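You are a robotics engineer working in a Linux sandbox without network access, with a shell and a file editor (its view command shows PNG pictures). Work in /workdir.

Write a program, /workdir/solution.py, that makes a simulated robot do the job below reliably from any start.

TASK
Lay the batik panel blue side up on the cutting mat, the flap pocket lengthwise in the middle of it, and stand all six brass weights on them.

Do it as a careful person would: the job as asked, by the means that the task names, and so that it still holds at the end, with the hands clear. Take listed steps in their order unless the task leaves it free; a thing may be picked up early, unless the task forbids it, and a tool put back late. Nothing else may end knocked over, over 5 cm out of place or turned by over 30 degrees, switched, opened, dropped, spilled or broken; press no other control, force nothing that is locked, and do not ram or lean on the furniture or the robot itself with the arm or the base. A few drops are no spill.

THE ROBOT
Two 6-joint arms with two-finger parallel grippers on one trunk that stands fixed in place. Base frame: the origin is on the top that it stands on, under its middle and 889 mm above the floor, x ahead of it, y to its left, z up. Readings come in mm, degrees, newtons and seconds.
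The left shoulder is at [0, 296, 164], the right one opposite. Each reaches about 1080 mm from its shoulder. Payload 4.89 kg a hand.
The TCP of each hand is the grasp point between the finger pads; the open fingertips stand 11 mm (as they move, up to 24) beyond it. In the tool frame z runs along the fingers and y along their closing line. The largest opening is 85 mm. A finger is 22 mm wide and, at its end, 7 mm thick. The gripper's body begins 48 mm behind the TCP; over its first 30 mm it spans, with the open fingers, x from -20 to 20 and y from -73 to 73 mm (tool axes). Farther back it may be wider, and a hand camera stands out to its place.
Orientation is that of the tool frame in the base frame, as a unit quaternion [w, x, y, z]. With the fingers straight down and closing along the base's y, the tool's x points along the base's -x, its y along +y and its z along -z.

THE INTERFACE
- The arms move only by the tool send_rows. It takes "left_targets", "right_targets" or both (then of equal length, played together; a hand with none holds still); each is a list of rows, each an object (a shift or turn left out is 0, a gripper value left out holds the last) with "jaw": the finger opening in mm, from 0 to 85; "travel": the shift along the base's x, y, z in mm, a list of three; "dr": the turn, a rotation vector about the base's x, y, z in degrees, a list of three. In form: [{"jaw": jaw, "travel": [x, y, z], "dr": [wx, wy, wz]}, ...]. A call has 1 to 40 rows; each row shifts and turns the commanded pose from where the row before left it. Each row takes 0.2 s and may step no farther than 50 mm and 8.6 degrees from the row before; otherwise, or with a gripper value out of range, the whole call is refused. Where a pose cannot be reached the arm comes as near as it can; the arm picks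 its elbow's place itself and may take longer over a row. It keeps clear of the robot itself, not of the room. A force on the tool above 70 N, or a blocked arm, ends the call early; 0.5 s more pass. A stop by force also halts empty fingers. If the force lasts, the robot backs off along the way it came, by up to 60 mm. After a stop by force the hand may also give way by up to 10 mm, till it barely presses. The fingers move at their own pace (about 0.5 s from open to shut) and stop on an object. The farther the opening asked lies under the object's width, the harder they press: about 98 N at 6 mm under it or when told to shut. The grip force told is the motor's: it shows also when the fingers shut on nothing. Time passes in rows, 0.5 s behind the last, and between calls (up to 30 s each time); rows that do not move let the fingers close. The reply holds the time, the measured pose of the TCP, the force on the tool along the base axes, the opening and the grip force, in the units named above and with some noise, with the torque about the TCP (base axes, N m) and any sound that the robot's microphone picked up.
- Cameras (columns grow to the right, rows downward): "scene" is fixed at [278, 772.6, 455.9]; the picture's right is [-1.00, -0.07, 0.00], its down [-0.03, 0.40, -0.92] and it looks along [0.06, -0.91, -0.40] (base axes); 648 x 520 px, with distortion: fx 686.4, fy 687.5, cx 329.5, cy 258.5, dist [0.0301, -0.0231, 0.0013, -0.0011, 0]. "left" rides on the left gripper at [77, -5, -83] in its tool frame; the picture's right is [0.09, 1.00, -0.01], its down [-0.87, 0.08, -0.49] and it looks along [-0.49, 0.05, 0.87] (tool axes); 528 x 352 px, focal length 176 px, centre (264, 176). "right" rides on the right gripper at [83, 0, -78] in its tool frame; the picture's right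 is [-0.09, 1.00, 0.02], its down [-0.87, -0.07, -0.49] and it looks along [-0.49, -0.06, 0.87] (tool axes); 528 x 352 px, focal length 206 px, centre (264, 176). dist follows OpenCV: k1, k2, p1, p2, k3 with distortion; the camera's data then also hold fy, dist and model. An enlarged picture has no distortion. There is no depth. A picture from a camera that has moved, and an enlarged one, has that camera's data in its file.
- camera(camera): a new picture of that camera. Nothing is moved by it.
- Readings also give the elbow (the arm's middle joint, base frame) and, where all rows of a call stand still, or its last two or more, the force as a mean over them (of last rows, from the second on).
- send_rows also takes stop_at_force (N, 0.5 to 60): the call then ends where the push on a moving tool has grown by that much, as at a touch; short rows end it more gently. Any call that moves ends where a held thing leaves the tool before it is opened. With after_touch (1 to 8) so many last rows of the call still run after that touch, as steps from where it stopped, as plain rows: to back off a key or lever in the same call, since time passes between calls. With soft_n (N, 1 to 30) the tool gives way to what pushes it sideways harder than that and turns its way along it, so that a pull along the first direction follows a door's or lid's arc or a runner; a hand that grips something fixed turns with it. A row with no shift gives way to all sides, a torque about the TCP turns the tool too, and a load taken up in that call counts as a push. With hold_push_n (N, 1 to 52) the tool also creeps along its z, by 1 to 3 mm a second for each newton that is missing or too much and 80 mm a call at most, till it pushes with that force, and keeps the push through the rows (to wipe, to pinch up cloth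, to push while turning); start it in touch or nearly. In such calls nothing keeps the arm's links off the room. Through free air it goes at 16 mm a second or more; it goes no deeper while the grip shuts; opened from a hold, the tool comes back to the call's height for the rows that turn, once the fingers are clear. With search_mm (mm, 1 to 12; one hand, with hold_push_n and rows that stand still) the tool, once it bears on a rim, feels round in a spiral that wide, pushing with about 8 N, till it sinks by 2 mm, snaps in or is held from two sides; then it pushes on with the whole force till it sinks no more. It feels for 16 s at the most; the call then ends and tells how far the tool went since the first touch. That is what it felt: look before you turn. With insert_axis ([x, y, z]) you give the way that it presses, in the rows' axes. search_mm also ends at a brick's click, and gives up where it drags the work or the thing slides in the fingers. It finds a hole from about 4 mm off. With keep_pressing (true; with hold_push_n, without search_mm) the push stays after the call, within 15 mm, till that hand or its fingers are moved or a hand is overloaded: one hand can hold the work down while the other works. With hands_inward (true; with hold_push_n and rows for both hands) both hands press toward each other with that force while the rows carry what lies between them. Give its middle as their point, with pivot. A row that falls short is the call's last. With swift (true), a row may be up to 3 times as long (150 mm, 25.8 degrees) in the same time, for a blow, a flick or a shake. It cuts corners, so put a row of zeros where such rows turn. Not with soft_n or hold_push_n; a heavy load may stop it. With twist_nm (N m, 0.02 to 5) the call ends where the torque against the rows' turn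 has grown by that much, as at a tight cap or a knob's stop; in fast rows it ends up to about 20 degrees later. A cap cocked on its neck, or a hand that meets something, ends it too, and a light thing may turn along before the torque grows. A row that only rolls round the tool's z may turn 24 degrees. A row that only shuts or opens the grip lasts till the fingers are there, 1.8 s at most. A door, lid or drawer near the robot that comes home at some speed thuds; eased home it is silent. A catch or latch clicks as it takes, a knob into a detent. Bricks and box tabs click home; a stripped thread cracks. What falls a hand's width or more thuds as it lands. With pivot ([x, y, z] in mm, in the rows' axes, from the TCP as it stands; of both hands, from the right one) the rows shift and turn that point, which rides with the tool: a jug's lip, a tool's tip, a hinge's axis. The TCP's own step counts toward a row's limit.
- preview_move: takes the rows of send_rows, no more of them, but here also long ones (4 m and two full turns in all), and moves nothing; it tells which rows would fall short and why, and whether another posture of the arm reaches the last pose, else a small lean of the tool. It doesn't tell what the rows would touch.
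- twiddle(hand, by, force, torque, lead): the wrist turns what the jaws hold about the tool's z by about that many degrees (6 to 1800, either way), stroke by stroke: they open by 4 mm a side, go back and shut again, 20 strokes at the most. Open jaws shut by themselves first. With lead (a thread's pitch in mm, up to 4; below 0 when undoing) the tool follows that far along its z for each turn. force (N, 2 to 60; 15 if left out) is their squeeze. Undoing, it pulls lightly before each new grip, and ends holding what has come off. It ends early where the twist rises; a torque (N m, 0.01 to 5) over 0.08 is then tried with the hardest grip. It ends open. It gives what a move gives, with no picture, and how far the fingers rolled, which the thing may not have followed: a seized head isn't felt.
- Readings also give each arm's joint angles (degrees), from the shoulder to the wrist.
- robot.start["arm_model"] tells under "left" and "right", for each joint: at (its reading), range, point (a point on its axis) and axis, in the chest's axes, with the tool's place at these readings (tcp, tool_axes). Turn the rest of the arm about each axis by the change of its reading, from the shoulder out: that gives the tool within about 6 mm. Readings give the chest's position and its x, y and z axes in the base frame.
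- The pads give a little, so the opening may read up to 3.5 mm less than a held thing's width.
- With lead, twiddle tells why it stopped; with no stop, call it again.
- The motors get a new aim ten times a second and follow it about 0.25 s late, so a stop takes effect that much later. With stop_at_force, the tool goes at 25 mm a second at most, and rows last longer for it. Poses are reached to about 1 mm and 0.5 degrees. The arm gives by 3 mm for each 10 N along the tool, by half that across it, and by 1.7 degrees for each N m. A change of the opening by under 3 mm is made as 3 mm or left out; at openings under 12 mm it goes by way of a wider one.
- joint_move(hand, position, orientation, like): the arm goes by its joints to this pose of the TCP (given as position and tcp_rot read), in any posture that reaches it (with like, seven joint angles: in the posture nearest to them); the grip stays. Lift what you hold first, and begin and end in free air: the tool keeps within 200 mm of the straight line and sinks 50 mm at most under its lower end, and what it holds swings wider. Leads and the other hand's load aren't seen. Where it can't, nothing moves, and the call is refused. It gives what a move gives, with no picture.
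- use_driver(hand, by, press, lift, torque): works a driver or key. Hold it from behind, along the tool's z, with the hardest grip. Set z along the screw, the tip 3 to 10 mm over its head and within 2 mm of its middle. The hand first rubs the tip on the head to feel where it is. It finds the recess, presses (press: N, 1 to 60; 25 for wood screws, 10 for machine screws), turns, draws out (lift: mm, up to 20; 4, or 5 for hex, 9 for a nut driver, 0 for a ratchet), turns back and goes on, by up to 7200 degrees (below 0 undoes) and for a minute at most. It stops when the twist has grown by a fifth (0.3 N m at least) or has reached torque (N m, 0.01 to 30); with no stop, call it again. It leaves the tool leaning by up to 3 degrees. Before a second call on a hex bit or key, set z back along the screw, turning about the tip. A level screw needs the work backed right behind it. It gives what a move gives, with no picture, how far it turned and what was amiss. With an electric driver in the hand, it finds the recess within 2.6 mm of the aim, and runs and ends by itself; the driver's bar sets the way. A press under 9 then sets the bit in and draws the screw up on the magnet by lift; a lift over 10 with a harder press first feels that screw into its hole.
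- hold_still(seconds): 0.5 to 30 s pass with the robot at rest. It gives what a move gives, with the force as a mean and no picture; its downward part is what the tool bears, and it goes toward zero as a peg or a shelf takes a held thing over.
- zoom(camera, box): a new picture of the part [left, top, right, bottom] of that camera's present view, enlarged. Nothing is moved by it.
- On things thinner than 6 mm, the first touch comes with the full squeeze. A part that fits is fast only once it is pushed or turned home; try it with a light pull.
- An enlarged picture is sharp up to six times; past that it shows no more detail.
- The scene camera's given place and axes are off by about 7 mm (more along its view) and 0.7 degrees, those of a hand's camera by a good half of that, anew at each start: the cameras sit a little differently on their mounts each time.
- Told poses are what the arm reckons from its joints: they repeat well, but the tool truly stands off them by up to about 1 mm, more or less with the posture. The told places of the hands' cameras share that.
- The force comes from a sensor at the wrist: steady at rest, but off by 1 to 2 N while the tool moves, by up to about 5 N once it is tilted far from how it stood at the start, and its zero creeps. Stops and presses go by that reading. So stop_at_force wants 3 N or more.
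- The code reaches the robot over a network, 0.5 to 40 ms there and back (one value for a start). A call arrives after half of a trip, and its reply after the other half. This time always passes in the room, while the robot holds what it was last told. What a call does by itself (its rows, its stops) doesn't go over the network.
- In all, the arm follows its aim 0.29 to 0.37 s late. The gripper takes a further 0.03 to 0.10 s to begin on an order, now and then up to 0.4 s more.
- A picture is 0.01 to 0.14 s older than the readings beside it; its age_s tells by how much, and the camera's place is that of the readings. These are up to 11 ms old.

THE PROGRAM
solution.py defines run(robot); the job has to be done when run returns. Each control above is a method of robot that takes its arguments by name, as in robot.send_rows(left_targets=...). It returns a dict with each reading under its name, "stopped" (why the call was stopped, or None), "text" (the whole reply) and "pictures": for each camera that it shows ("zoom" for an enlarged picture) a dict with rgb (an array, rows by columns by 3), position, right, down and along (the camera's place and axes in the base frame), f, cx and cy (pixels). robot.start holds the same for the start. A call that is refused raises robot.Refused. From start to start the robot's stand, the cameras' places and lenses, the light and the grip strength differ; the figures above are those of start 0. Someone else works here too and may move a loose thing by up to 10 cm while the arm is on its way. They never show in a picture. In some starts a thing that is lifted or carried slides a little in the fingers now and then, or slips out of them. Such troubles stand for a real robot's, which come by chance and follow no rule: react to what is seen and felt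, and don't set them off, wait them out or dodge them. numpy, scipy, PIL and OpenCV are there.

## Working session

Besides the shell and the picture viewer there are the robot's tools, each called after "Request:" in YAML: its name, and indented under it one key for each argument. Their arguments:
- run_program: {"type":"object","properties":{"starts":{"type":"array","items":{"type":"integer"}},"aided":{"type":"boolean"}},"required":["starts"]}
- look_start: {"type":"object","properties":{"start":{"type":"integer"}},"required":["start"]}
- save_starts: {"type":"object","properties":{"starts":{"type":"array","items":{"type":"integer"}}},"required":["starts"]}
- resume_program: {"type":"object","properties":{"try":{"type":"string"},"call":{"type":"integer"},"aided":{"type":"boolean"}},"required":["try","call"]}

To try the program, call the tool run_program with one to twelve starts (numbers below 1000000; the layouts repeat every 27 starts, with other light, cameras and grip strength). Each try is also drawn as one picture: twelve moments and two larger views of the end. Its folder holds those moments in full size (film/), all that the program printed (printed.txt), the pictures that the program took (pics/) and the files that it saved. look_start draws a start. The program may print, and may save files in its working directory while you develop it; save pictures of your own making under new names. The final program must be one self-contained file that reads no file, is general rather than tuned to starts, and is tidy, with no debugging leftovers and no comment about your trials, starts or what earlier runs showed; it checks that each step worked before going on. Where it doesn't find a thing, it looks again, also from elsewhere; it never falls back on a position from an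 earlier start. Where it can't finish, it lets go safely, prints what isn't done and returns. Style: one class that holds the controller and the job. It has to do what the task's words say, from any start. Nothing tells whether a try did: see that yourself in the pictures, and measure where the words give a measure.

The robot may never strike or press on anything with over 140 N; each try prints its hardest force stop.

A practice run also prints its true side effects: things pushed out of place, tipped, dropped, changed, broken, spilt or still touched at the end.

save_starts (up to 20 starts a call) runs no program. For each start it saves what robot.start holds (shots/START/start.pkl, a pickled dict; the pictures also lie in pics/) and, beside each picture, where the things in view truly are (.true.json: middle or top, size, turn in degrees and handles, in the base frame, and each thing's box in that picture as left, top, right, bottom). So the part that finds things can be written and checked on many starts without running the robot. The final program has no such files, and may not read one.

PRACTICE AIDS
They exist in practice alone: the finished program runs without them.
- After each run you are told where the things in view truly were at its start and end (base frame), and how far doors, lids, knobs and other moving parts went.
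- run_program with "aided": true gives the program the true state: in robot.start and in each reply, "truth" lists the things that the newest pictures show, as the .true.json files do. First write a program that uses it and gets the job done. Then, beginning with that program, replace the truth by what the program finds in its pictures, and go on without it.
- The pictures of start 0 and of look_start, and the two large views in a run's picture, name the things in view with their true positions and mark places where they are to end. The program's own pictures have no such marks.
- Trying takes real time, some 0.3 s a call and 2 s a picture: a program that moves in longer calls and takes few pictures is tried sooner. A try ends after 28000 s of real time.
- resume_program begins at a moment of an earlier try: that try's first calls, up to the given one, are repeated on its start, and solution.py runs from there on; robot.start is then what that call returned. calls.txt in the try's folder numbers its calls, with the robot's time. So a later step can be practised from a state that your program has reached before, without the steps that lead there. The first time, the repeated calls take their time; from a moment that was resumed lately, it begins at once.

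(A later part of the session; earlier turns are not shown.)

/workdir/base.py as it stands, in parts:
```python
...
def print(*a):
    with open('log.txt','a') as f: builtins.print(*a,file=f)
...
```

```bash
cd /workdir && for d in runs/037_start* runs/038_start*; do echo "$d: $(grep -c -i 'left the tool' $d/calls.txt) slips; $(grep -c -i 'thud' $d/calls.txt) thuds; $(wc -l < $d/calls.txt) lines; $(ls $d/pics/*.png | wc -l) pics; last $(ls $d/pics/*.png | tail -1)"; done; head -c 1500 runs/038_start18/calls.txt; ls runs/038_start18 runs/038_start18/film; cat mont.py
```

```text
runs/037_start14: 0 slips; 0 thuds; 179 lines; 27 pics; last runs/037_start14/pics/211_zoom.png
runs/037_start15: 0 slips; 0 thuds; 179 lines; 27 pics; last runs/037_start15/pics/212_zoom.png
runs/037_start16: 0 slips; 0 thuds; 177 lines; 27 pics; last runs/037_start16/pics/209_zoom.png
runs/037_start20: 0 slips; 0 thuds; 179 lines; 27 pics; last runs/037_start20/pics/211_zoom.png
runs/037_start22: 0 slips; 0 thuds; 179 lines; 27 pics; last runs/037_start22/pics/211_zoom.png
runs/037_start24: 0 slips; 0 thuds; 185 lines; 29 pics; last runs/037_start24/pics/217_zoom.png
runs/038_start17: 0 slips; 0 thuds; 205 lines; 31 pics; last runs/038_start17/pics/239_zoom.png
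runs/038_start18: 0 slips; 0 thuds; 203 lines; 33 pics; last runs/038_start18/pics/237_zoom.png
runs/038_start19: 0 slips; 0 thuds; 179 lines; 27 pics; last runs/038_start19/pics/212_zoom.png
runs/038_start21: 0 slips; 0 thuds; 199 lines; 29 pics; last runs/038_start21/pics/234_zoom.png
runs/038_start23: 0 slips; 0 thuds; 185 lines; 29 pics; last runs/038_start23/pics/216_zoom.png
runs/038_start25: 0 slips; 0 thuds; 194 lines; 30 pics; last runs/038_start25/pics/229_zoom.png
runs/038_start26: 0 slips; 0 thuds; 179 lines; 27 pics; last runs/038_start26/pics/212_zoom.png
runs/038_start41: 0 slips; 0 thuds; 179 lines; 27 pics; last runs/038_start41/pics/211_zoom.png
1 1.5 s send_rows
2 2.3 s send_rows
3 3.6 s send_rows
4 4.8 s send_rows
5 5.8 s hold_still
6 5.9 s camera
7 8.7 s send_rows
8 10.0 s send_rows
9 13.3 s send_rows
10 15.0 s send_rows
11 17.0 s send_rows
12 18.0 s hold_still
13 18.1 s zoom
14 21.2 s send_rows
15 22.2 s hold_still
16 22.2 s zoom
17 25.4 s send_rows
18 26.4 s hold_still
19 26.5 s zoom
20 27.5 s send_rows
21 28.5 s hold_still
22 28.5 s zoom
23 30.8 s send_rows
24 31.8 s hold_still
25 31.8 s zoom
26 36.8 s send_rows
27 41.6 s send_rows
28 43.5 s send_rows
29 45.0 s send_rows
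30 45.0 s camera
31 45.1 s camera
32 46.0 s send_rows
33 48.6 s send_rows
34 51.3 s send_rows
35 53.9 s send_rows
36 60.2 s send_rows
37 62.9 s send_rows
38 64.5 s send_rows
39 65.9 s send_rows
40 70.5 s send_rows
41 71.8 s send_rows
42 72.8 s send_rows
43 74.1 s send_rows
44 75.5 s send_rows
45 78.1 s send_rows
46 79.8 s send_rows
47 81.0 s send_rows
48 82.5 s send_rows
49 84.2 s send_rows
50 86.2 s send_rows
51 90.9 s send_rows
52 91.9 s hold_still
53 91.9 s zoom
54 93.2 s send_rows
55 94.3 s hold_still
56 94.3 s zoom
57 98.8 s send_rows
58 101.5 s send_rows
59 102.5 s send_rows
60 103.8 s send_rows
61 103.8 s camera
62 103.9 s camera
63 104.8 s send_rows
64 107.0 s send_rows
65 109.3 s send_rows
66 112.0 s send_rows
67 113.8 s send_rows
68 116.6 s send_rows
69 118.7 s send_rows
70 120.8 s send_rows
71 122.6 s send_rows
72 124.7 s send_rows
73 126.3 s send_rows
74 127.6 s send_rows
75 129.1 s send_rows
76 130.3 s send_rows
77 131.4 s send_rowruns/038_start18:
calls.txt
film
film.png
pics
printed.txt
solution.py

runs/038_start18/film:
00_0s.png
01_21s.png
02_42s.png
03_66s.png
04_84s.png
05_105s.png
06_126s.png
07_149s.png
08_176s.png
09_222s.png
10_261s.png
11_293s.png
import sys,glob,numpy as np
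from PIL import Image, ImageDraw
def mont(fs,out='m0.png',cols=3,w=600):
    ims=[Image.open(f).convert('RGB') for f in fs]
    ims=[i.resize((w,int(i.height*w/i.width))) for i in ims]; h=max(i.height for i in ims)
    M=Image.new('RGB',(w*min(cols,len(ims)),h*((len(ims)+cols-1)//cols)))
    for k,(i,f) in enumerate(zip(ims,fs)):
        ImageDraw.Draw(i).text((3,3),f.replace('runs/','').replace('pics/',''),fill=(255,255,0)); M.paste(i,(k%cols*w,k//cols*h))
    M.save(out)
if __name__=='__main__':
    mont([f for p in sys.argv[3:] for f in sorted(glob.glob(p))],cols=int(sys.argv[1]),w=int(sys.argv[2]))
```

```bash
cd /workdir && sed -n 368,502p solution.py
```

```text
    def set_jaws(self, hands, opening):
        whole = self.send({hand: [{"jaw": opening}] for hand in hands})
        for hand in hands:
            self.adopt_reading(hand)
        return whole

    def in_reach(self, poses):
        """Whether the left hand can go through these poses."""
        rows, start, turn = [], self.aim["left"], self.turn["left"]
        for pose in poses:
            rows += rows_between(start, turn, pose, 6)
            start, turn = pose, attitude(*pose[1:])
        return "every row is in reach" in self.robot.preview_move(left_targets=rows)["text"]

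    def make_way(self, pose, **options):
        """Bring the left hand as near to a pose as leaves the right arm room to pass."""
        x, y, z = pose.place
        self.move({"left": pose._replace(place=np.array([x, max(y, 0.0), z]))}, **options)

    def park_right_hand(self):
        if distance(self.aim["right"].place, self.parking.place) > 20:
            self.make_way(self.aim["left"])
            self.rise(["right"], 400)
            self.move({"right": self.parking})

    # ------------------------------------------------------------ looking

    def corrected(self, picture, error):
        """The picture's camera data with the camera shifted and turned on its mount."""
        turn = picture["turn"]
        tilt = Rotation.from_rotvec(turn.apply(error[3:]), degrees=True)
        return dict(picture, position=picture["position"] + turn.apply(error[:3]),
                    **{axis: tilt.apply(picture[axis]) for axis in ("right", "down", "along")})

    def picture(self, middle=None, reach=None):
        """A picture from the left hand, enlarged to a region of the work top if one is given."""
        turn, box = self.turn["left"], np.zeros((2, 2))
        if middle is not None:
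            region = [at(middle + np.multiply(reach, (i, k)), self.mat_top)
                      for i in (-1, 1) for k in (-1, 1)]
            pixels = project(self.lens, turn.inv().apply(region - self.aim["left"].place))
            box = np.clip([pixels.min(0), pixels.max(0)], 0, self.frame)
        if all(box[1] - box[0] > 30):
            taken = self.robot.zoom(camera="left", box=np.int32(box).ravel().tolist())
            taken = taken["pictures"]["zoom"]
        else:
            taken = self.robot.camera(camera="left")["pictures"]["left"]
        return self.corrected(dict(taken, turn=turn), self.mount_error)

    def go_above(self, xy, height, yaw):
        """Carry the camera over a point, the finger-free part of its view looking down."""
        self.rise(HANDS, 200)
        self.park_right_hand()
        turn = attitude(yaw, 13.0)
        ray = turn.apply(self.lens["along"] - 0.29 * self.lens["down"])
        camera = at(xy, self.mat_top) + ray * height / ray[2]
        self.move({"left": Pose(camera - turn.apply(self.lens["position"]), yaw, 13.0)}, jaw=85)
        self.reading = self.robot.hold_still(seconds=0.5)

    def survey(self, names, xy):
        """Find the named things round a point, trying other viewpoints if need be."""
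        for shift, height, yaw in (((0, 0), 470, 90), ((0, 80), 540, 60), ((-40, 0), 540, 0)):
            self.go_above(xy + shift, height, yaw)
            for reach in ((270, 200), (420, 330)):
                self.plan = plan_of(self.picture(xy, reach), self.mat_top)
                found = find_flats(self.plan)
                if all(found[name] and self.in_view(found[name]) for name in names):
                    for name in names:
                        setattr(self, name, found[name])
                    return
        raise RuntimeError("could not make out the " + " and ".join(names))

    def in_view(self, flat):
        ends = to_base(flat, np.array([[1, 0], [-1, 0], [0, 1], [0, -1]]) * (flat.size / 2 + 8))
        rows, columns = cell(np.clip(ends, PLAN_XY[0, 0], PLAN_XY[-1, -1]))
        return all(self.plan[2][rows, columns] > 0.01)

    def get_bearings(self):
        """Find the things roughly, feel the mat's height and calibrate the camera on the mat."""
        self.rise(HANDS, 400)
        for xy in ((420, 100), (470, 250), (400, -50), (520, 100)):
            self.go_above(xy, 560, 0)
            found = find_flats(plan_of(self.picture(), self.mat_top))
            self.mat, self.panel = self.mat or found["mat"], self.panel or found["panel"]
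            if self.mat and self.panel:
                break
        else:
            raise RuntimeError("could not find the mat and the panel's blue side")
        self.move({"left": Pose(at(self.mat.middle, 150), -45)}, jaw=0)
        self.move({"left": self.level("left", FINGERTIP + 30)})
        if not self.touch_down("left", FINGERTIP - 35):
            raise RuntimeError("could not feel the mat")
        self.mat_top = self.reading["left_position"][2] - FINGERTIP
        views = []
        for shift, height, yaw in (((0, 30), 380, -90), ((-60, 170), 480, 0), ((0, 0), 470, 90)):
            self.go_above(self.mat.middle + shift, height, yaw)
            picture = self.picture(self.mat.middle, (250, 200))
            self.plan = plan_of(picture, self.mat_top)
            mat = find_flats(self.plan)["mat"]
            if mat and self.in_view(mat):
                self.mat = mat
                views.append((picture, mat))
        views = [(picture, corners(mat)) for picture, mat in views
                 if np.abs(corners(mat) - corners(self.mat)).max() < 30]
        if len(views) > 1:
            self.calibrate(views)

    def calibrate(self, views):
        """Find the error of the camera's mount that makes views of the same points agree."""
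        def misfit(error):
            hits = []
            for picture, points in views:
                rays = np.c_[points, np.full(len(points), self.mat_top)] - picture["position"]
                true = self.corrected(picture, error)
                rays = sum(np.outer(rays @ picture[axis], true[axis])
                           for axis in ("right", "down", "along"))
                drop = self.mat_top - true["position"][2]
                hits.append(true["position"][:2] + rays[:, :2] * drop / rays[:, 2:])
            return np.r_[np.ravel(hits - np.mean(hits, 0)), error / [4, 4, 6, 0.3, 0.3, 0.3]]

        self.mount_error = least_squares(misfit, np.zeros(6)).x

    def cloth_has_moved(self):
        """Whether the blue that the hands see close by differs from that of the last survey."""
        for hand in HANDS:
            picture = self.robot.camera(camera=hand)["pictures"][hand]
            without_fingers = picture["rgb"][:int(picture["cy"])]
            plan = plan_of(dict(picture, rgb=without_fingers), self.mat_top)
            near = np.linalg.norm(PLAN_XY - self.aim[hand].place[:2], axis=-1) < 150
            seen = np.minimum(plan[2], self.plan[2]) > 0.08
            changed = near & seen & (blue(plan) != blue(self.plan))
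            if cv2.erode(np.uint8(changed), disc(7)).sum() > 60:
                return True
        return False
```

```bash
cd /workdir && python - <<'E'
import glob,itertools
ab={'send_rows':'s','hold_still':'h','zoom':'Z','camera':'C','preview_move':'p'}
for d in sorted(glob.glob('runs/037_start*'))+sorted(glob.glob('runs/038_start*')):
    L=[l.split() for l in open(d+'/calls.txt')]
    extra=[l for l in L if len(l)>4]
    s=[ab.get(l[3],l[3]) for l in L]
    print(d[5:], ' '.join(k+(str(n) if n>1 else '') for k,n in ((k,len(list(g))) for k,g in itertools.groupby(s))).replace(' h Z','hZ'), extra[:5])
E
python mont.py 4 480 $(for d in runs/037_start* runs/038_start*; do ls $d/pics/*zoom.png | tail -1; done)
```

```text
037_start14 s4 h C s5hZ shZ shZ shZ shZ s4 C2 s20hZ shZ s4 C2 s18hZ shZ s4hZ shZ p s Z s10 p s Z s10 p s Z s10 p s Z s10 p s Z s10 p s Z s12hZ shZ []
037_start15 s4 h C s5hZ shZ shZ shZ shZ s4 C2 s20hZ shZ s4 C2 s18hZ shZ s4hZ shZ p s Z s10 p s Z s10 p s Z s10 p s Z s10 p s Z s10 p s Z s12hZ shZ []
037_start16 s2 h C s5hZ shZ shZ shZ shZ s4 C2 s20hZ shZ s4 C2 s18hZ shZ s4hZ shZ p s Z s10 p s Z s10 p s Z s10 p s Z s10 p s Z s10 p s Z s12hZ shZ []
037_start20 s4 h C s5hZ shZ shZ shZ shZ s4 C2 s20hZ shZ s4 C2 s18hZ shZ s4hZ shZ p s Z s10 p s Z s10 p s Z s10 p s Z s10 p s Z s10 p s Z s12hZ shZ []
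037_start22 s4 h C s5hZ shZ shZ shZ shZ s4 C2 s20hZ shZ s4 C2 s18hZ shZ s4hZ shZ p s Z s10 p s Z s10 p s Z s10 p s Z s10 p s Z s10 p s Z s12hZ shZ []
037_start24 s4 h C s5hZ shZ shZ shZ shZ s4 C2 s20hZ shZ s4 C2 s18hZ shZ s4hZ shZ p s Z s10 p s Z s10 p s Z s10 p s Z s10 p s Z s10 p s Z s12hZ shZ shZ shZ []
038_start17 s4 h C s5hZ shZ shZ shZ shZ s4 C2 s11hZ shZ s24hZ shZ s4 C2 s18hZ shZ s4hZ shZ p s Z s10 p s Z s10 p s Z s10 p s Z s10 p s Z s10 p s Z s12hZ shZ shZ shZ []
038_start18 s4 h C s5hZ shZ shZ shZ shZ s4 C2 s20hZ shZ s4 C2 s18hZ shZ s4hZ shZ p s Z s10 p s Z s10 p s Z s10 p s Z s7hZ shZ shZ p s Z s10 p s Z s10 p s Z s12hZ shZ shZ shZ []
038_start19 s4 h C s5hZ shZ shZ shZ shZ s4 C2 s20hZ shZ s4 C2 s18hZ shZ s4hZ shZ p s Z s10 p s Z s10 p s Z s10 p s Z s10 p s Z s10 p s Z s12hZ shZ []
038_start21 s4 h C s5hZ shZ shZ shZ shZ s4 C2 s11hZ shZ s24hZ shZ s4 C2 s18hZ shZ s4hZ shZ p s Z s10 p s Z s10 p s Z s10 p s Z s10 p s Z s10 p s Z s12hZ shZ []
038_start23 s4 h C s5hZ shZ shZ shZ shZ s4 C2 s20hZ shZ s4 C2 s18hZ shZ s4hZ shZ p s Z s10 p s Z s10 p s Z s10 p s Z s10 p s Z s10 p s Z s12hZ shZ shZ shZ []
038_start25 s4 h C s5hZ shZ shZ shZ shZ s4 C2 s20hZ shZ s4 C2 s18hZ shZ s4hZ shZ p s Z s10 p s Z s10 p s Z s10 p s Z s10 p s Z s10 p s Z s7hZ shZ p s Z s12hZ shZ []
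038_start26 s4 h C s5hZ shZ shZ shZ shZ s4 C2 s20hZ shZ s4 C2 s18hZ shZ s4hZ shZ p s Z s10 p s Z s10 p s Z s10 p s Z s10 p s Z s10 p s Z s12hZ shZ []
038_start41 s4 h C s5hZ shZ shZ shZ shZ s4 C2 s20hZ shZ s4 C2 s18hZ shZ s4hZ shZ p s Z s10 p s Z s10 p s Z s10 p s Z s10 p s Z s10 p s Z s12hZ shZ []
```

View /workdir/m0.png

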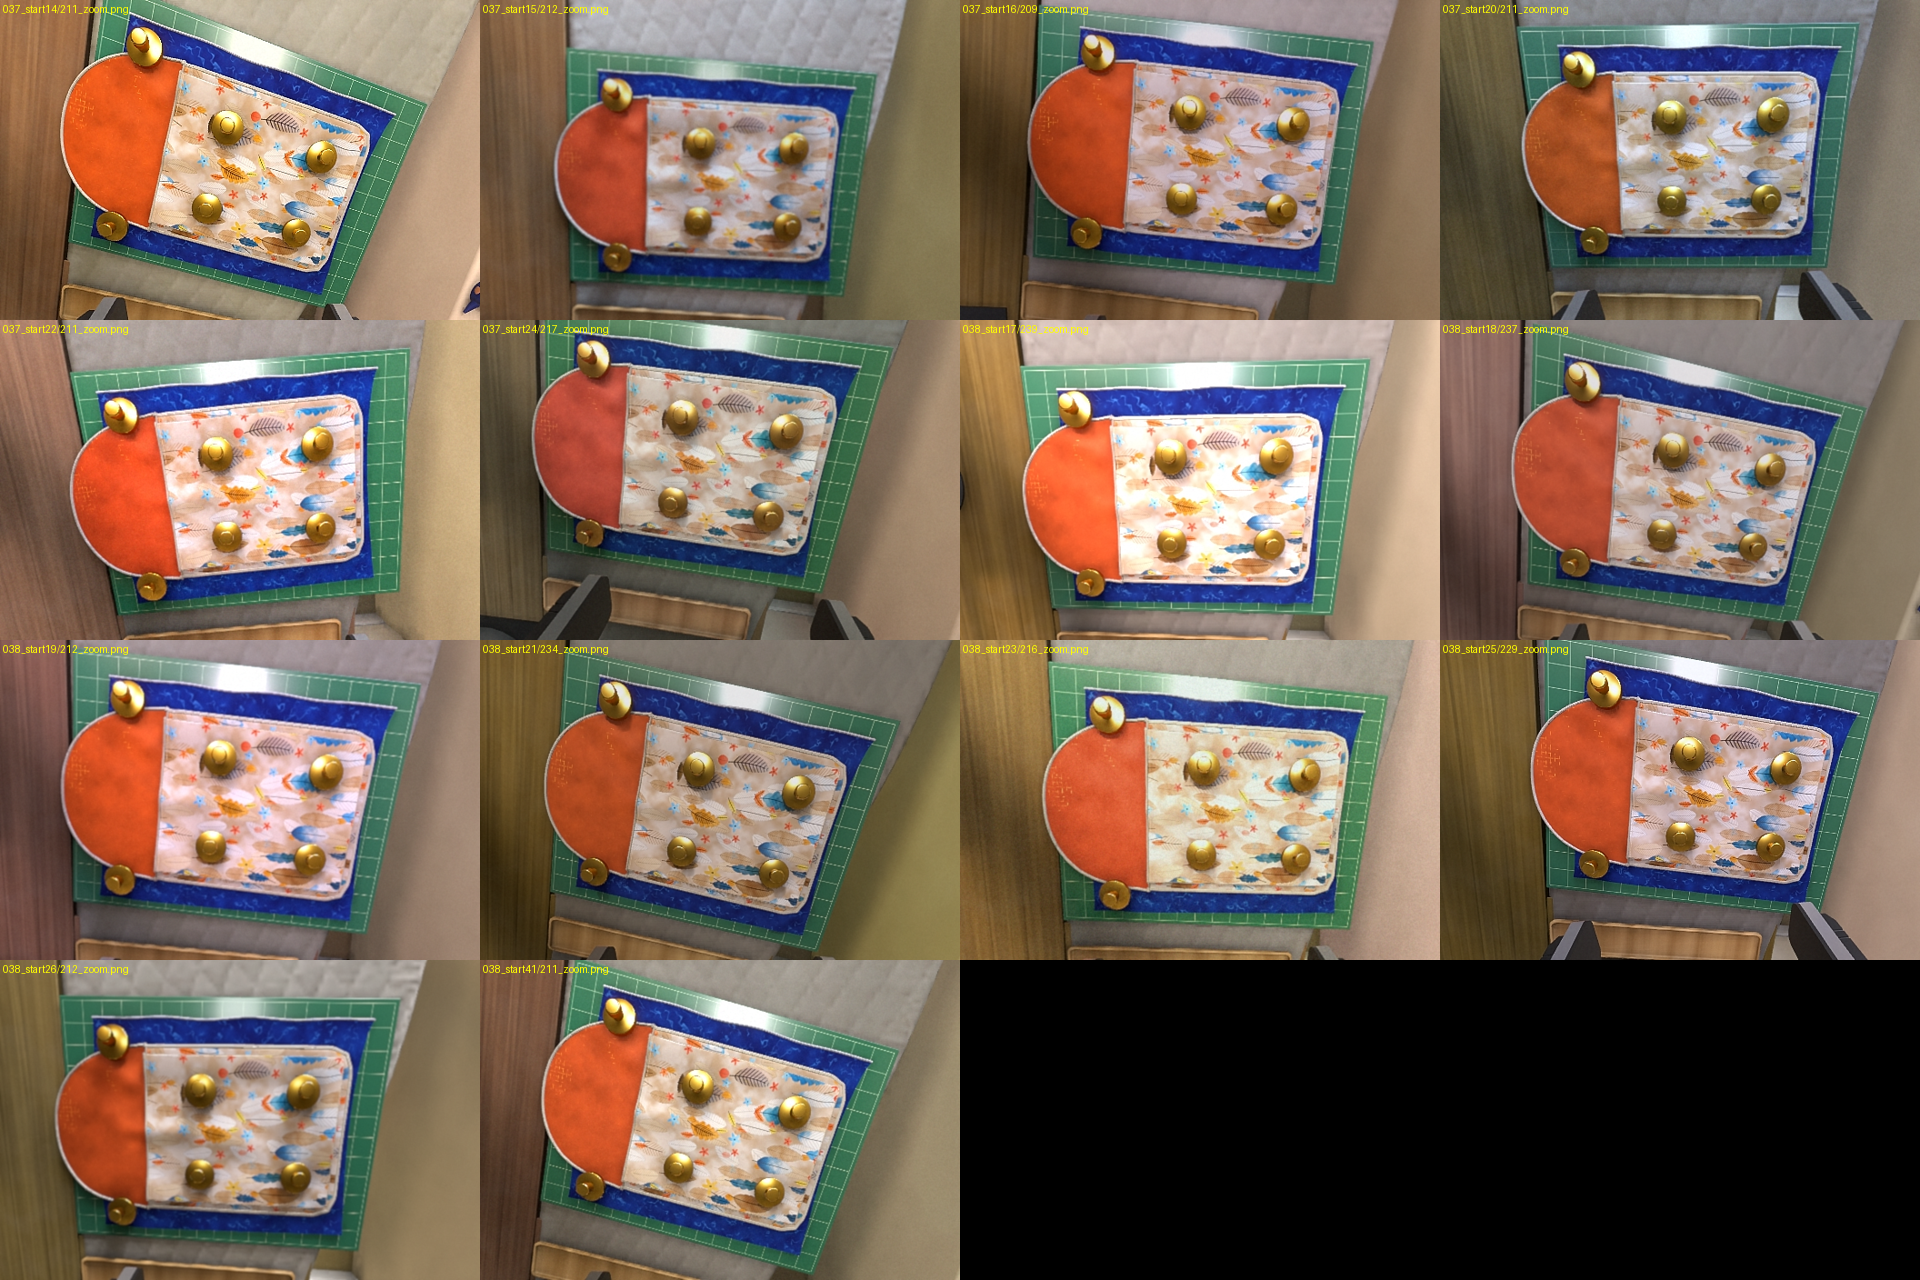

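```bash
cd /workdir && for s in 17 21; do echo "== $s"; sed -n 29,58p runs/038_start$s/calls.txt | tr '\n' ';'; echo; ls runs/038_start$s/pics/*.png | xargs -n1 basename | tr '\n' ' '; echo; done; echo "== 19 (normal)"; sed -n 29,52p runs/038_start19/calls.txt | tr '\n' ';'; echo; for s in 18 25; do echo "== $s";  ls runs/038_start$s/pics/*.png | xargs -n1 basename | tr '\n' ' '; echo; done; sed -n 120,150p runs/038_start18/calls.txt | tr '\n' ';'; echo; sed -n 146,176p runs/038_start25/calls.txt | tr '\n' ';'; sed -n 348,368p solution.py
```

```text
== 17
29 42.7 s send_rows;30 42.7 s camera;31 42.8 s camera;32 43.7 s send_rows;33 46.3 s send_rows;34 48.9 s send_rows;35 51.6 s send_rows;36 53.9 s send_rows;37 55.3 s send_rows;38 56.6 s send_rows;39 57.5 s send_rows;40 59.1 s send_rows;41 63.4 s send_rows;42 67.8 s send_rows;43 68.8 s hold_still;44 68.8 s zoom;45 71.4 s send_rows;46 72.4 s hold_still;47 72.4 s zoom;48 77.2 s send_rows;49 81.3 s send_rows;50 82.3 s send_rows;51 83.6 s send_rows;52 84.5 s send_rows;53 87.2 s send_rows;54 89.8 s send_rows;55 92.5 s send_rows;56 94.5 s send_rows;57 97.2 s send_rows;58 99.3 s send_rows;
000_left.png 000_right.png 000_scene.png 007_left.png 015_zoom.png 019_zoom.png 023_zoom.png 026_zoom.png 030_zoom.png 036_left.png 037_right.png 055_zoom.png 058_zoom.png 092_zoom.png 095_zoom.png 101_left.png 102_right.png 126_zoom.png 129_zoom.png 136_zoom.png 140_zoom.png 143_zoom.png 157_zoom.png 172_zoom.png 186_zoom.png 200_zoom.png 214_zoom.png 229_zoom.png 233_zoom.png 236_zoom.png 239_zoom.png 
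== 21
29 43.5 s send_rows;30 43.5 s camera;31 43.6 s camera;32 44.6 s send_rows;33 47.1 s send_rows;34 49.7 s send_rows;35 52.4 s send_rows;36 58.7 s send_rows;37 60.2 s send_rows;38 61.4 s send_rows;39 62.2 s send_rows;40 64.0 s send_rows;41 67.9 s send_rows;42 72.6 s send_rows;43 73.6 s hold_still;44 73.6 s zoom;45 76.0 s send_rows;46 77.0 s hold_still;47 77.0 s zoom;48 82.0 s send_rows;49 86.0 s send_rows;50 87.0 s send_rows;51 88.5 s send_rows;52 89.3 s send_rows;53 91.9 s send_rows;54 94.4 s send_rows;55 97.0 s send_rows;56 103.4 s send_rows;57 106.0 s send_rows;58 112.2 s send_rows;
000_left.png 000_right.png 000_scene.png 007_left.png 016_zoom.png 020_zoom.png 023_zoom.png 027_zoom.png 030_zoom.png 037_left.png 038_right.png 056_zoom.png 059_zoom.png 093_zoom.png 097_zoom.png 103_left.png 104_right.png 128_zoom.png 131_zoom.png 138_zoom.png 141_zoom.png 145_zoom.png 159_zoom.png 173_zoom.png 187_zoom.png 202_zoom.png 216_zoom.png 231_zoom.png 234_zoom.png 
== 19 (normal)
29 45.4 s send_rows;30 45.4 s camera;31 45.5 s camera;32 46.5 s send_rows;33 49.1 s send_rows;34 51.8 s send_rows;35 54.5 s send_rows;36 60.9 s send_rows;37 63.6 s send_rows;38 65.3 s send_rows;39 66.8 s send_rows;40 71.2 s send_rows;41 72.7 s send_rows;42 73.8 s send_rows;43 75.1 s send_rows;44 76.4 s send_rows;45 79.1 s send_rows;46 80.8 s send_rows;47 82.1 s send_rows;48 83.5 s send_rows;49 85.2 s send_rows;50 87.5 s send_rows;51 92.1 s send_rows;52 93.1 s hold_still;
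== 18
000_left.png 000_right.png 000_scene.png 007_left.png 015_zoom.png 019_zoom.png 023_zoom.png 026_zoom.png 030_zoom.png 036_left.png 037_right.png 067_zoom.png 070_zoom.png 076_left.png 077_right.png 103_zoom.png 106_zoom.png 113_zoom.png 117_zoom.png 120_zoom.png 135_zoom.png 149_zoom.png 164_zoom.png 174_zoom.png 177_zoom.png 180_zoom.png 183_zoom.png 198_zoom.png 212_zoom.png 227_zoom.png 230_zoom.png 234_zoom.png 237_zoom.png 
== 25
000_left.png 000_right.png 000_scene.png 007_left.png 016_zoom.png 020_zoom.png 024_zoom.png 027_zoom.png 031_zoom.png 038_left.png 039_right.png 069_zoom.png 072_zoom.png 079_left.png 080_right.png 105_zoom.png 108_zoom.png 115_zoom.png 119_zoom.png 122_zoom.png 137_zoom.png 151_zoom.png 166_zoom.png 180_zoom.png 194_zoom.png 204_zoom.png 207_zoom.png 211_zoom.png 226_zoom.png 229_zoom.png 
120 192.9 s send_rows;121 192.9 s preview_move;122 195.2 s send_rows;123 195.2 s zoom;124 196.6 s send_rows;125 198.6 s send_rows;126 199.9 s send_rows;127 201.3 s send_rows;128 204.0 s send_rows;129 205.0 s send_rows;130 207.0 s send_rows;131 208.0 s send_rows;132 209.3 s send_rows;133 210.2 s send_rows;134 210.2 s preview_move;135 212.2 s send_rows;136 212.2 s zoom;137 213.6 s send_rows;138 215.7 s send_rows;139 216.7 s send_rows;140 217.9 s send_rows;141 218.8 s send_rows;142 220.0 s send_rows;143 221.7 s send_rows;144 222.7 s hold_still;145 222.7 s zoom;146 224.9 s send_rows;147 225.9 s hold_still;148 225.9 s zoom;149 229.1 s send_rows;150 230.1 s hold_still;
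146 230.1 s send_rows;147 230.1 s preview_move;148 231.9 s send_rows;149 231.9 s zoom;150 233.3 s send_rows;151 235.3 s send_rows;152 236.4 s send_rows;153 237.7 s send_rows;154 239.6 s send_rows;155 240.8 s send_rows;156 242.7 s send_rows;157 243.8 s send_rows;158 245.2 s send_rows;159 246.1 s send_rows;160 246.1 s preview_move;161 248.4 s send_rows;162 248.5 s zoom;163 249.9 s send_rows;164 251.8 s send_rows;165 253.0 s send_rows;166 254.2 s send_rows;167 255.1 s send_rows;168 256.5 s send_rows;169 258.4 s send_rows;170 259.4 s hold_still;171 259.4 s zoom;172 261.9 s send_rows;173 262.9 s hold_still;174 262.9 s zoom;175 263.3 s preview_move;176 265.4 s send_rows;            miss = np.linalg.norm(self.aim[hand].place - goal.place)
            twist = (self.turn[hand] * attitude(*goal[1:]).inv()).magnitude()
            if whole and miss < 4 and twist < 0.04:
                self.aim[hand] = goal._replace(place=np.array(goal.place, float))
                self.turn[hand] = attitude(*goal[1:])
            arrived = arrived and miss < 8
        return arrived

    def level(self, hand, z):
        """The hand's present pose at another height."""
        return self.aim[hand]._replace(place=at(self.aim[hand].place, z))

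    def rise(self, hands, z, speed=220.0):
        low = {hand: self.level(hand, z) for hand in hands if self.aim[hand].place[2] < z - 1}
        return self.move(low, speed) if low else True

    def touch_down(self, hand, lowest, speed=15.0):
        """Lower a hand until it feels something; False if it felt nothing."""
        self.move({hand: self.level(hand, lowest)}, speed, stop_at_force=4)
        return bool(self.reading["stopped"])
```

```bash
cd /workdir && python mont.py 4 480 runs/038_start17/pics/{030,058,095}_zoom.png runs/038_start17/pics/037_right.png runs/038_start21/pics/{030,059,097}_zoom.png runs/038_start21/pics/038_right.png runs/038_start18/pics/{164,174,177,183}_zoom.png runs/038_start25/pics/{194,204,207,211}_zoom.png
```

```text
(no output)
```

View /workdir/m0.png

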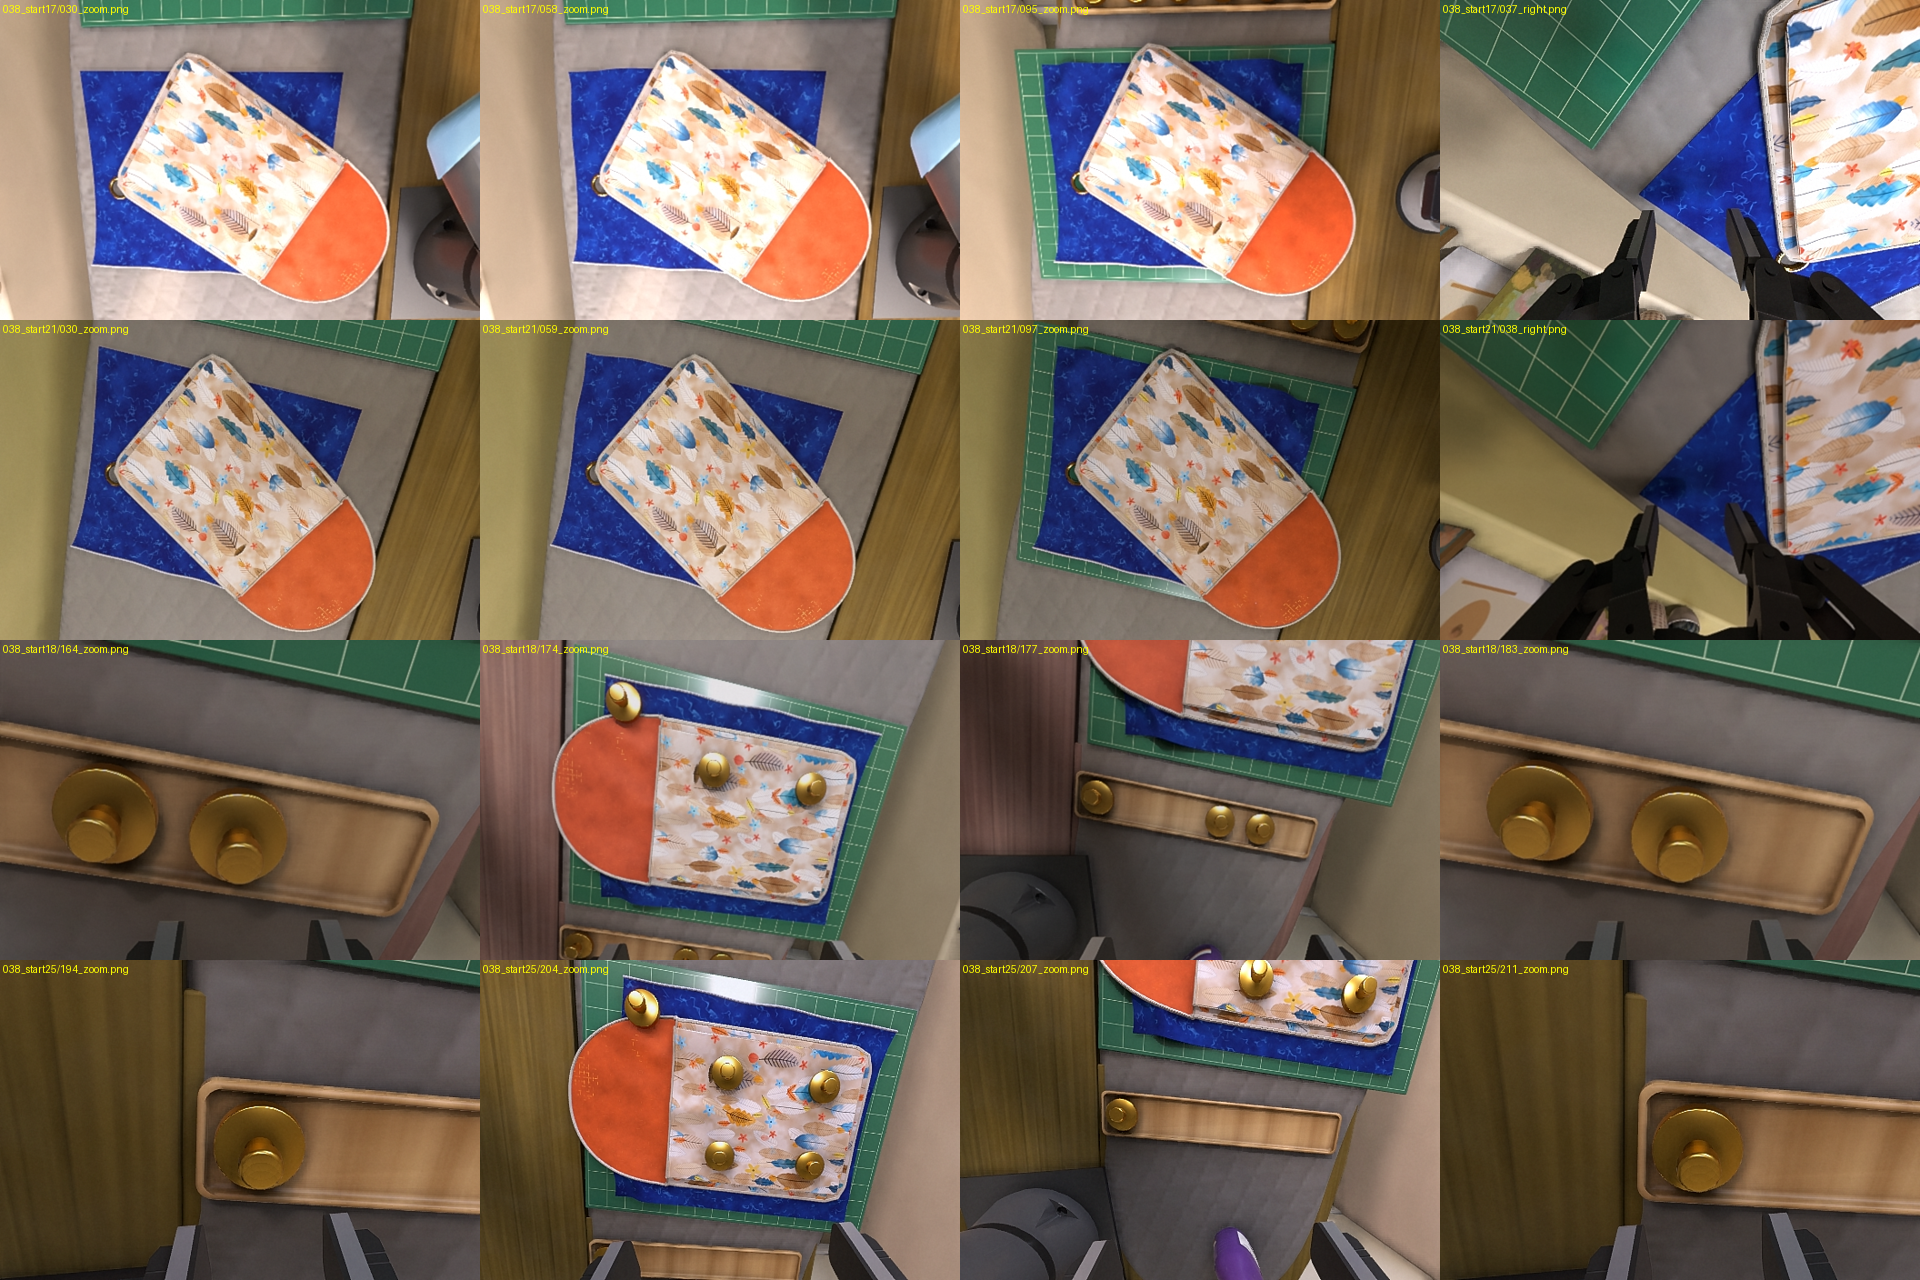

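```bash
cd /workdir && cp solution.py final_solution.py && md5sum solution.py && cat > solution.py <<'E'
def run(robot):
    s = robot.start
    print(s["stopped"], {k: s[k] for k in s if "finger" in k or "position" in k or "ft_force" in k or "sound" in k})
E
```

```text
154d27bba65aa3133f1b9b0571741284  solution.py
```

Request:
resume_program:
  try: "038_start17"
  call: 36

```text
start 17: the program ran to its end; ended at 54 s after 0 calls; force stops 0; side effects: bag panel is still touched; picture: runs/039_start17/film.png
truly, at the start (base frame, mm): batik panel middle [425.0, 300.0, -1.0], its own corners [[273.0, 448.0, -1.0], [242.0, 179.0, -1.0], [584.0, 155.0, -1.0], [611.0, 416.0, -1.0]], 100% lying open; flap pocket middle [377.0, 310.0, 2.0], its own corners [[283.0, 484.0, -1.0], [182.0, 345.0, -1.0], [431.0, 147.0, 1.0], [548.0, 308.0, 2.0]], 100% lying open; brass pattern weight middle [179.0, -251.0, 16.0], turned 75.0 degrees; brass pattern weight middle [232.0, -253.0, 16.0], turned -93.0 degrees; brass pattern weight middle [285.0, -256.0, 16.0], turned -93.0 degrees; brass pattern weight middle [337.0, -258.0, 16.0], turned -93.0 degrees; brass pattern weight middle [390.0, -261.0, 16.0], turned -93.0 degrees; brass pattern weight middle [443.0, -263.0, 16.0], turned -93.0 degrees; green cutting mat middle [361.0, -39.0, -1.0], turned -93.0 degrees; small spray bottle middle [348.0, -448.0, 110.0], turned 154.0 degrees; wooden weight tray middle [311.0, -257.0, 2.0], turned -93.0 degrees
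truly, at the end (base frame, mm): batik panel middle [425.0, 300.0, -1.0], its own corners [[274.0, 448.0, -1.0], [242.0, 179.0, -1.0], [570.0, 166.0, -1.0], [612.0, 416.0, -1.0]], 100% lying open; flap pocket middle [377.0, 309.0, 2.0], its own corners [[284.0, 483.0, -1.0], [183.0, 345.0, -1.0], [431.0, 147.0, 1.0], [548.0, 308.0, 2.0]], 100% lying open; brass pattern weight middle [179.0, -251.0, 16.0], turned 75.0 degrees; brass pattern weight middle [337.0, -258.0, 16.0], turned -93.0 degrees; brass pattern weight middle [390.0, -261.0, 16.0], turned -93.0 degrees; brass pattern weight middle [443.0, -263.0, 16.0], turned -93.0 degrees; green cutting mat middle [361.0, -39.0, -1.0], turned -93.0 degrees; garden painting middle [988.0, 173.0, -93.0], turned -91.0 degrees
None {'left_position': [274.7, 205.1, 23.9], 'left_ft_force': [0.5, 1.0, 0.7], 'left_finger_gap': 44.7, 'left_finger_force': 0.0, 'right_position': [543.5, 199.8, 24.5], 'right_ft_force': [0.9, -0.2, 0.1], 'right_finger_gap': 0.0, 'right_finger_force': 0.1, 'chest position': [-0.0, -0.0, 164.1]}
```

Request:
resume_program:
  try: "038_start21"
  call: 36

```text
start 21: the program ran to its end; ended at 59 s after 0 calls; force stops 0; side effects: bag panel is still touched; picture: runs/040_start21/film.png
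truly, at the start (base frame, mm): batik panel middle [521.0, 258.0, -5.0], its own corners [[393.0, 427.0, -5.0], [322.0, 165.0, -5.0], [658.0, 91.0, -5.0], [723.0, 346.0, -5.0]], 100% lying open; flap pocket middle [475.0, 275.0, -1.0], its own corners [[408.0, 461.0, -5.0], [288.0, 339.0, -5.0], [504.0, 107.0, -3.0], [644.0, 248.0, -1.0]], 100% lying open; brass pattern weight middle [197.0, -250.0, 12.0], turned -19.0 degrees; brass pattern weight middle [249.0, -260.0, 12.0], turned -101.0 degrees; brass pattern weight middle [301.0, -270.0, 12.0], turned -101.0 degrees; brass pattern weight middle [353.0, -281.0, 12.0], turned -101.0 degrees; brass pattern weight middle [405.0, -291.0, 12.0], turned -101.0 degrees; brass pattern weight middle [457.0, -301.0, 12.0], turned -101.0 degrees; green cutting mat middle [408.0, -67.0, -4.0], turned -101.0 degrees; small spray bottle middle [265.0, -455.0, 106.0], turned -135.0 degrees; wooden weight tray middle [327.0, -276.0, -1.0], turned -101.0 degrees
truly, at the end (base frame, mm): batik panel middle [522.0, 258.0, -5.0], its own corners [[394.0, 427.0, -5.0], [323.0, 165.0, -5.0], [647.0, 106.0, -5.0], [723.0, 345.0, -5.0]], 100% lying open; flap pocket middle [475.0, 275.0, -1.0], its own corners [[409.0, 461.0, -5.0], [288.0, 339.0, -5.0], [505.0, 106.0, -3.0], [644.0, 248.0, -1.0]], 100% lying open; brass pattern weight middle [197.0, -250.0, 12.0], turned -19.0 degrees; brass pattern weight middle [249.0, -260.0, 12.0], turned -101.0 degrees; brass pattern weight middle [301.0, -270.0, 12.0], turned -101.0 degrees; brass pattern weight middle [353.0, -281.0, 12.0], turned -101.0 degrees; brass pattern weight middle [405.0, -291.0, 12.0], turned -101.0 degrees; brass pattern weight middle [457.0, -301.0, 12.0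], turned -101.0 degrees; green cutting mat middle [408.0, -67.0, -4.0], turned -101.0 degrees
None {'left_position': [361.3, 189.7, 20.6], 'left_ft_force': [1.2, -0.4, -0.3], 'left_finger_gap': 45.1, 'left_finger_force': 0.5, 'right_position': [622.4, 142.9, 20.5], 'right_ft_force': [0.0, 0.5, 0.8], 'right_finger_gap': 0.0, 'right_finger_force': 0.0, 'chest position': [-0.2, -0.3, 164.1]}
```

Request:
resume_program:
  try: "038_start18"
  call: 140

```text
start 18: the program ran to its end; ended at 218 s after 0 calls; force stops 0; side effects: none; picture: runs/041_start18/film.png
truly, at the start (base frame, mm): batik panel middle [498.0, 265.0, -9.0], its own corners [[366.0, 432.0, -9.0], [301.0, 169.0, -9.0], [637.0, 101.0, -9.0], [697.0, 357.0, -9.0]], 100% lying open; flap pocket middle [451.0, 281.0, -5.0], its own corners [[380.0, 466.0, -8.0], [262.0, 341.0, -8.0], [484.0, 114.0, -6.0], [620.0, 258.0, -5.0]], 100% lying open; brass pattern weight middle [183.0, -249.0, 9.0], turned -32.0 degrees; brass pattern weight middle [235.0, -258.0, 9.0], turned -100.0 degrees; brass pattern weight middle [288.0, -267.0, 9.0], turned -100.0 degrees; brass pattern weight middle [340.0, -277.0, 9.0], turned -100.0 degrees; brass pattern weight middle [392.0, -286.0, 9.0], turned -100.0 degrees; brass pattern weight middle [444.0, -295.0, 9.0], turned -100.0 degrees; green cutting mat middle [404.0, -68.0, -8.0], turned -100.0 degrees; small spray bottle middle [316.0, -491.0, 103.0], turned -134.0 degrees; wooden weight tray middle [314.0, -272.0, -5.0], turned -100.0 degrees
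truly, at the end (base frame, mm): batik panel middle [404.0, -67.0, -4.0], its own corners [[260.0, 90.0, -5.0], [223.0, -176.0, -5.0], [554.0, -221.0, -4.0], [596.0, 39.0, -5.0]], 100% lying open; flap pocket middle [406.0, -67.0, -1.0], its own corners [[242.0, 42.0, -3.0], [219.0, -127.0, 7.0], [530.0, -185.0, -1.0], [558.0, 11.0, -2.0]], 100% lying open; brass pattern weight middle [183.0, -249.0, 9.0], turned -32.0 degrees; brass pattern weight middle [280.0, 62.0, 12.0], turned -99.0 degrees; brass pattern weight middle [384.0, -9.0, 14.0], turned -99.0 degrees; brass pattern weight middle [340.0, -277.0, 9.0], turned -100.0 degrees; brass pattern weight middle [395.0, -286.0, 9.0], turned -99.0 degrees; brass pattern weight middle [509.0, -28.0, 14.0], turned -100.0 degrees; green cutting mat middle [404.0, -68.0, -8.0], turned -100.0 degrees; wooden weight tray middle [314.0, -272.0, -5.0], turned -100.0 degrees; small spray bottle middle [316.0, -491.0, 103.0], turned -134.0 degrees
stopped in row 3 (left hand): the held thing left the tool; the commanded pose is now the measured one {'left_position': [394.5, -287.7, 78.1], 'left_ft_force': [0.3, -0.3, -0.1], 'left_finger_gap': 0.0, 'left_finger_force': 16.5, 'right_position': [169.3, -90.5, 599.1], 'right_ft_force': [0.0, 0.1, 0.0], 'right_finger_gap': 50.0, 'right_finger_force': 0.1, 'chest position': [0.2, 0.0, 164.0]}
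```

Request:
resume_program:
  try: "038_start25"
  call: 166

```text
start 25: the program ran to its end; ended at 254 s after 0 calls; force stops 0; side effects: none; picture: runs/042_start25/film.png
truly, at the start (base frame, mm): batik panel middle [505.0, 263.0, -7.0], its own corners [[370.0, 427.0, -7.0], [309.0, 163.0, -7.0], [647.0, 101.0, -7.0], [703.0, 358.0, -7.0]], 100% lying open; flap pocket middle [458.0, 278.0, -3.0], its own corners [[384.0, 462.0, -7.0], [268.0, 335.0, -7.0], [494.0, 111.0, -5.0], [628.0, 257.0, -3.0]], 100% lying open; brass pattern weight middle [199.0, -256.0, 10.0], turned 113.0 degrees; brass pattern weight middle [251.0, -265.0, 10.0], turned -99.0 degrees; brass pattern weight middle [303.0, -273.0, 10.0], turned -99.0 degrees; brass pattern weight middle [356.0, -282.0, 10.0], turned -99.0 degrees; brass pattern weight middle [408.0, -290.0, 10.0], turned -99.0 degrees; brass pattern weight middle [460.0, -299.0, 10.0], turned -99.0 degrees; green cutting mat middle [411.0, -64.0, -6.0], turned -101.0 degrees; small spray bottle middle [330.0, -461.0, 104.0], turned -66.0 degrees; wooden weight tray middle [329.0, -277.0, -3.0], turned -99.0 degrees
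truly, at the end (base frame, mm): batik panel middle [417.0, -68.0, -3.0], its own corners [[285.0, 99.0, -3.0], [225.0, -162.0, -3.0], [556.0, -231.0, -1.0], [616.0, 24.0, -3.0]], 100% lying open; flap pocket middle [418.0, -68.0, 1.0], its own corners [[260.0, 51.0, -2.0], [227.0, -117.0, 8.0], [535.0, -192.0, 3.0], [574.0, 3.0, 0.0]], 100% lying open; brass pattern weight middle [197.0, -257.0, 10.0], turned 122.0 degrees; brass pattern weight middle [302.0, 64.0, 14.0], turned -99.0 degrees; brass pattern weight middle [378.0, -115.0, 16.0], turned -99.0 degrees; brass pattern weight middle [397.0, -13.0, 15.0], turned -99.0 degrees; brass pattern weight middle [501.0, -138.0, 16.0], turned -99.0 degrees; brass pattern weight middle [520.0, -37.0, 15.0], turned -99.0 degrees; green cutting mat middle [411.0, -64.0, -6.0], turned -101.0 degrees; wooden weight tray middle [329.0, -278.0, -3.0], turned -99.0 degrees; small spray bottle middle [330.0, -461.0, 104.0], turned -66.0 degrees
stopped in row 3 (left hand): the held thing left the tool; the commanded pose is now the measured one {'left_position': [196.3, -255.0, 80.0], 'left_ft_force': [0.0, -0.1, -0.3], 'left_finger_gap': 0.0, 'left_finger_force': 58.8, 'right_position': [169.4, -90.7, 599.3], 'right_ft_force': [-0.2, 0.3, 0.2], 'right_finger_gap': 50.2, 'right_finger_force': 0.0, 'chest position': [-0.1, 0.0, 163.9]}
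```

```bash
cd /workdir && cp final_solution.py solution.py && md5sum solution.py && cmp solution.py runs/038_start18/solution.py && echo restored
```

```text
154d27bba65aa3133f1b9b0571741284  solution.py
restored
```

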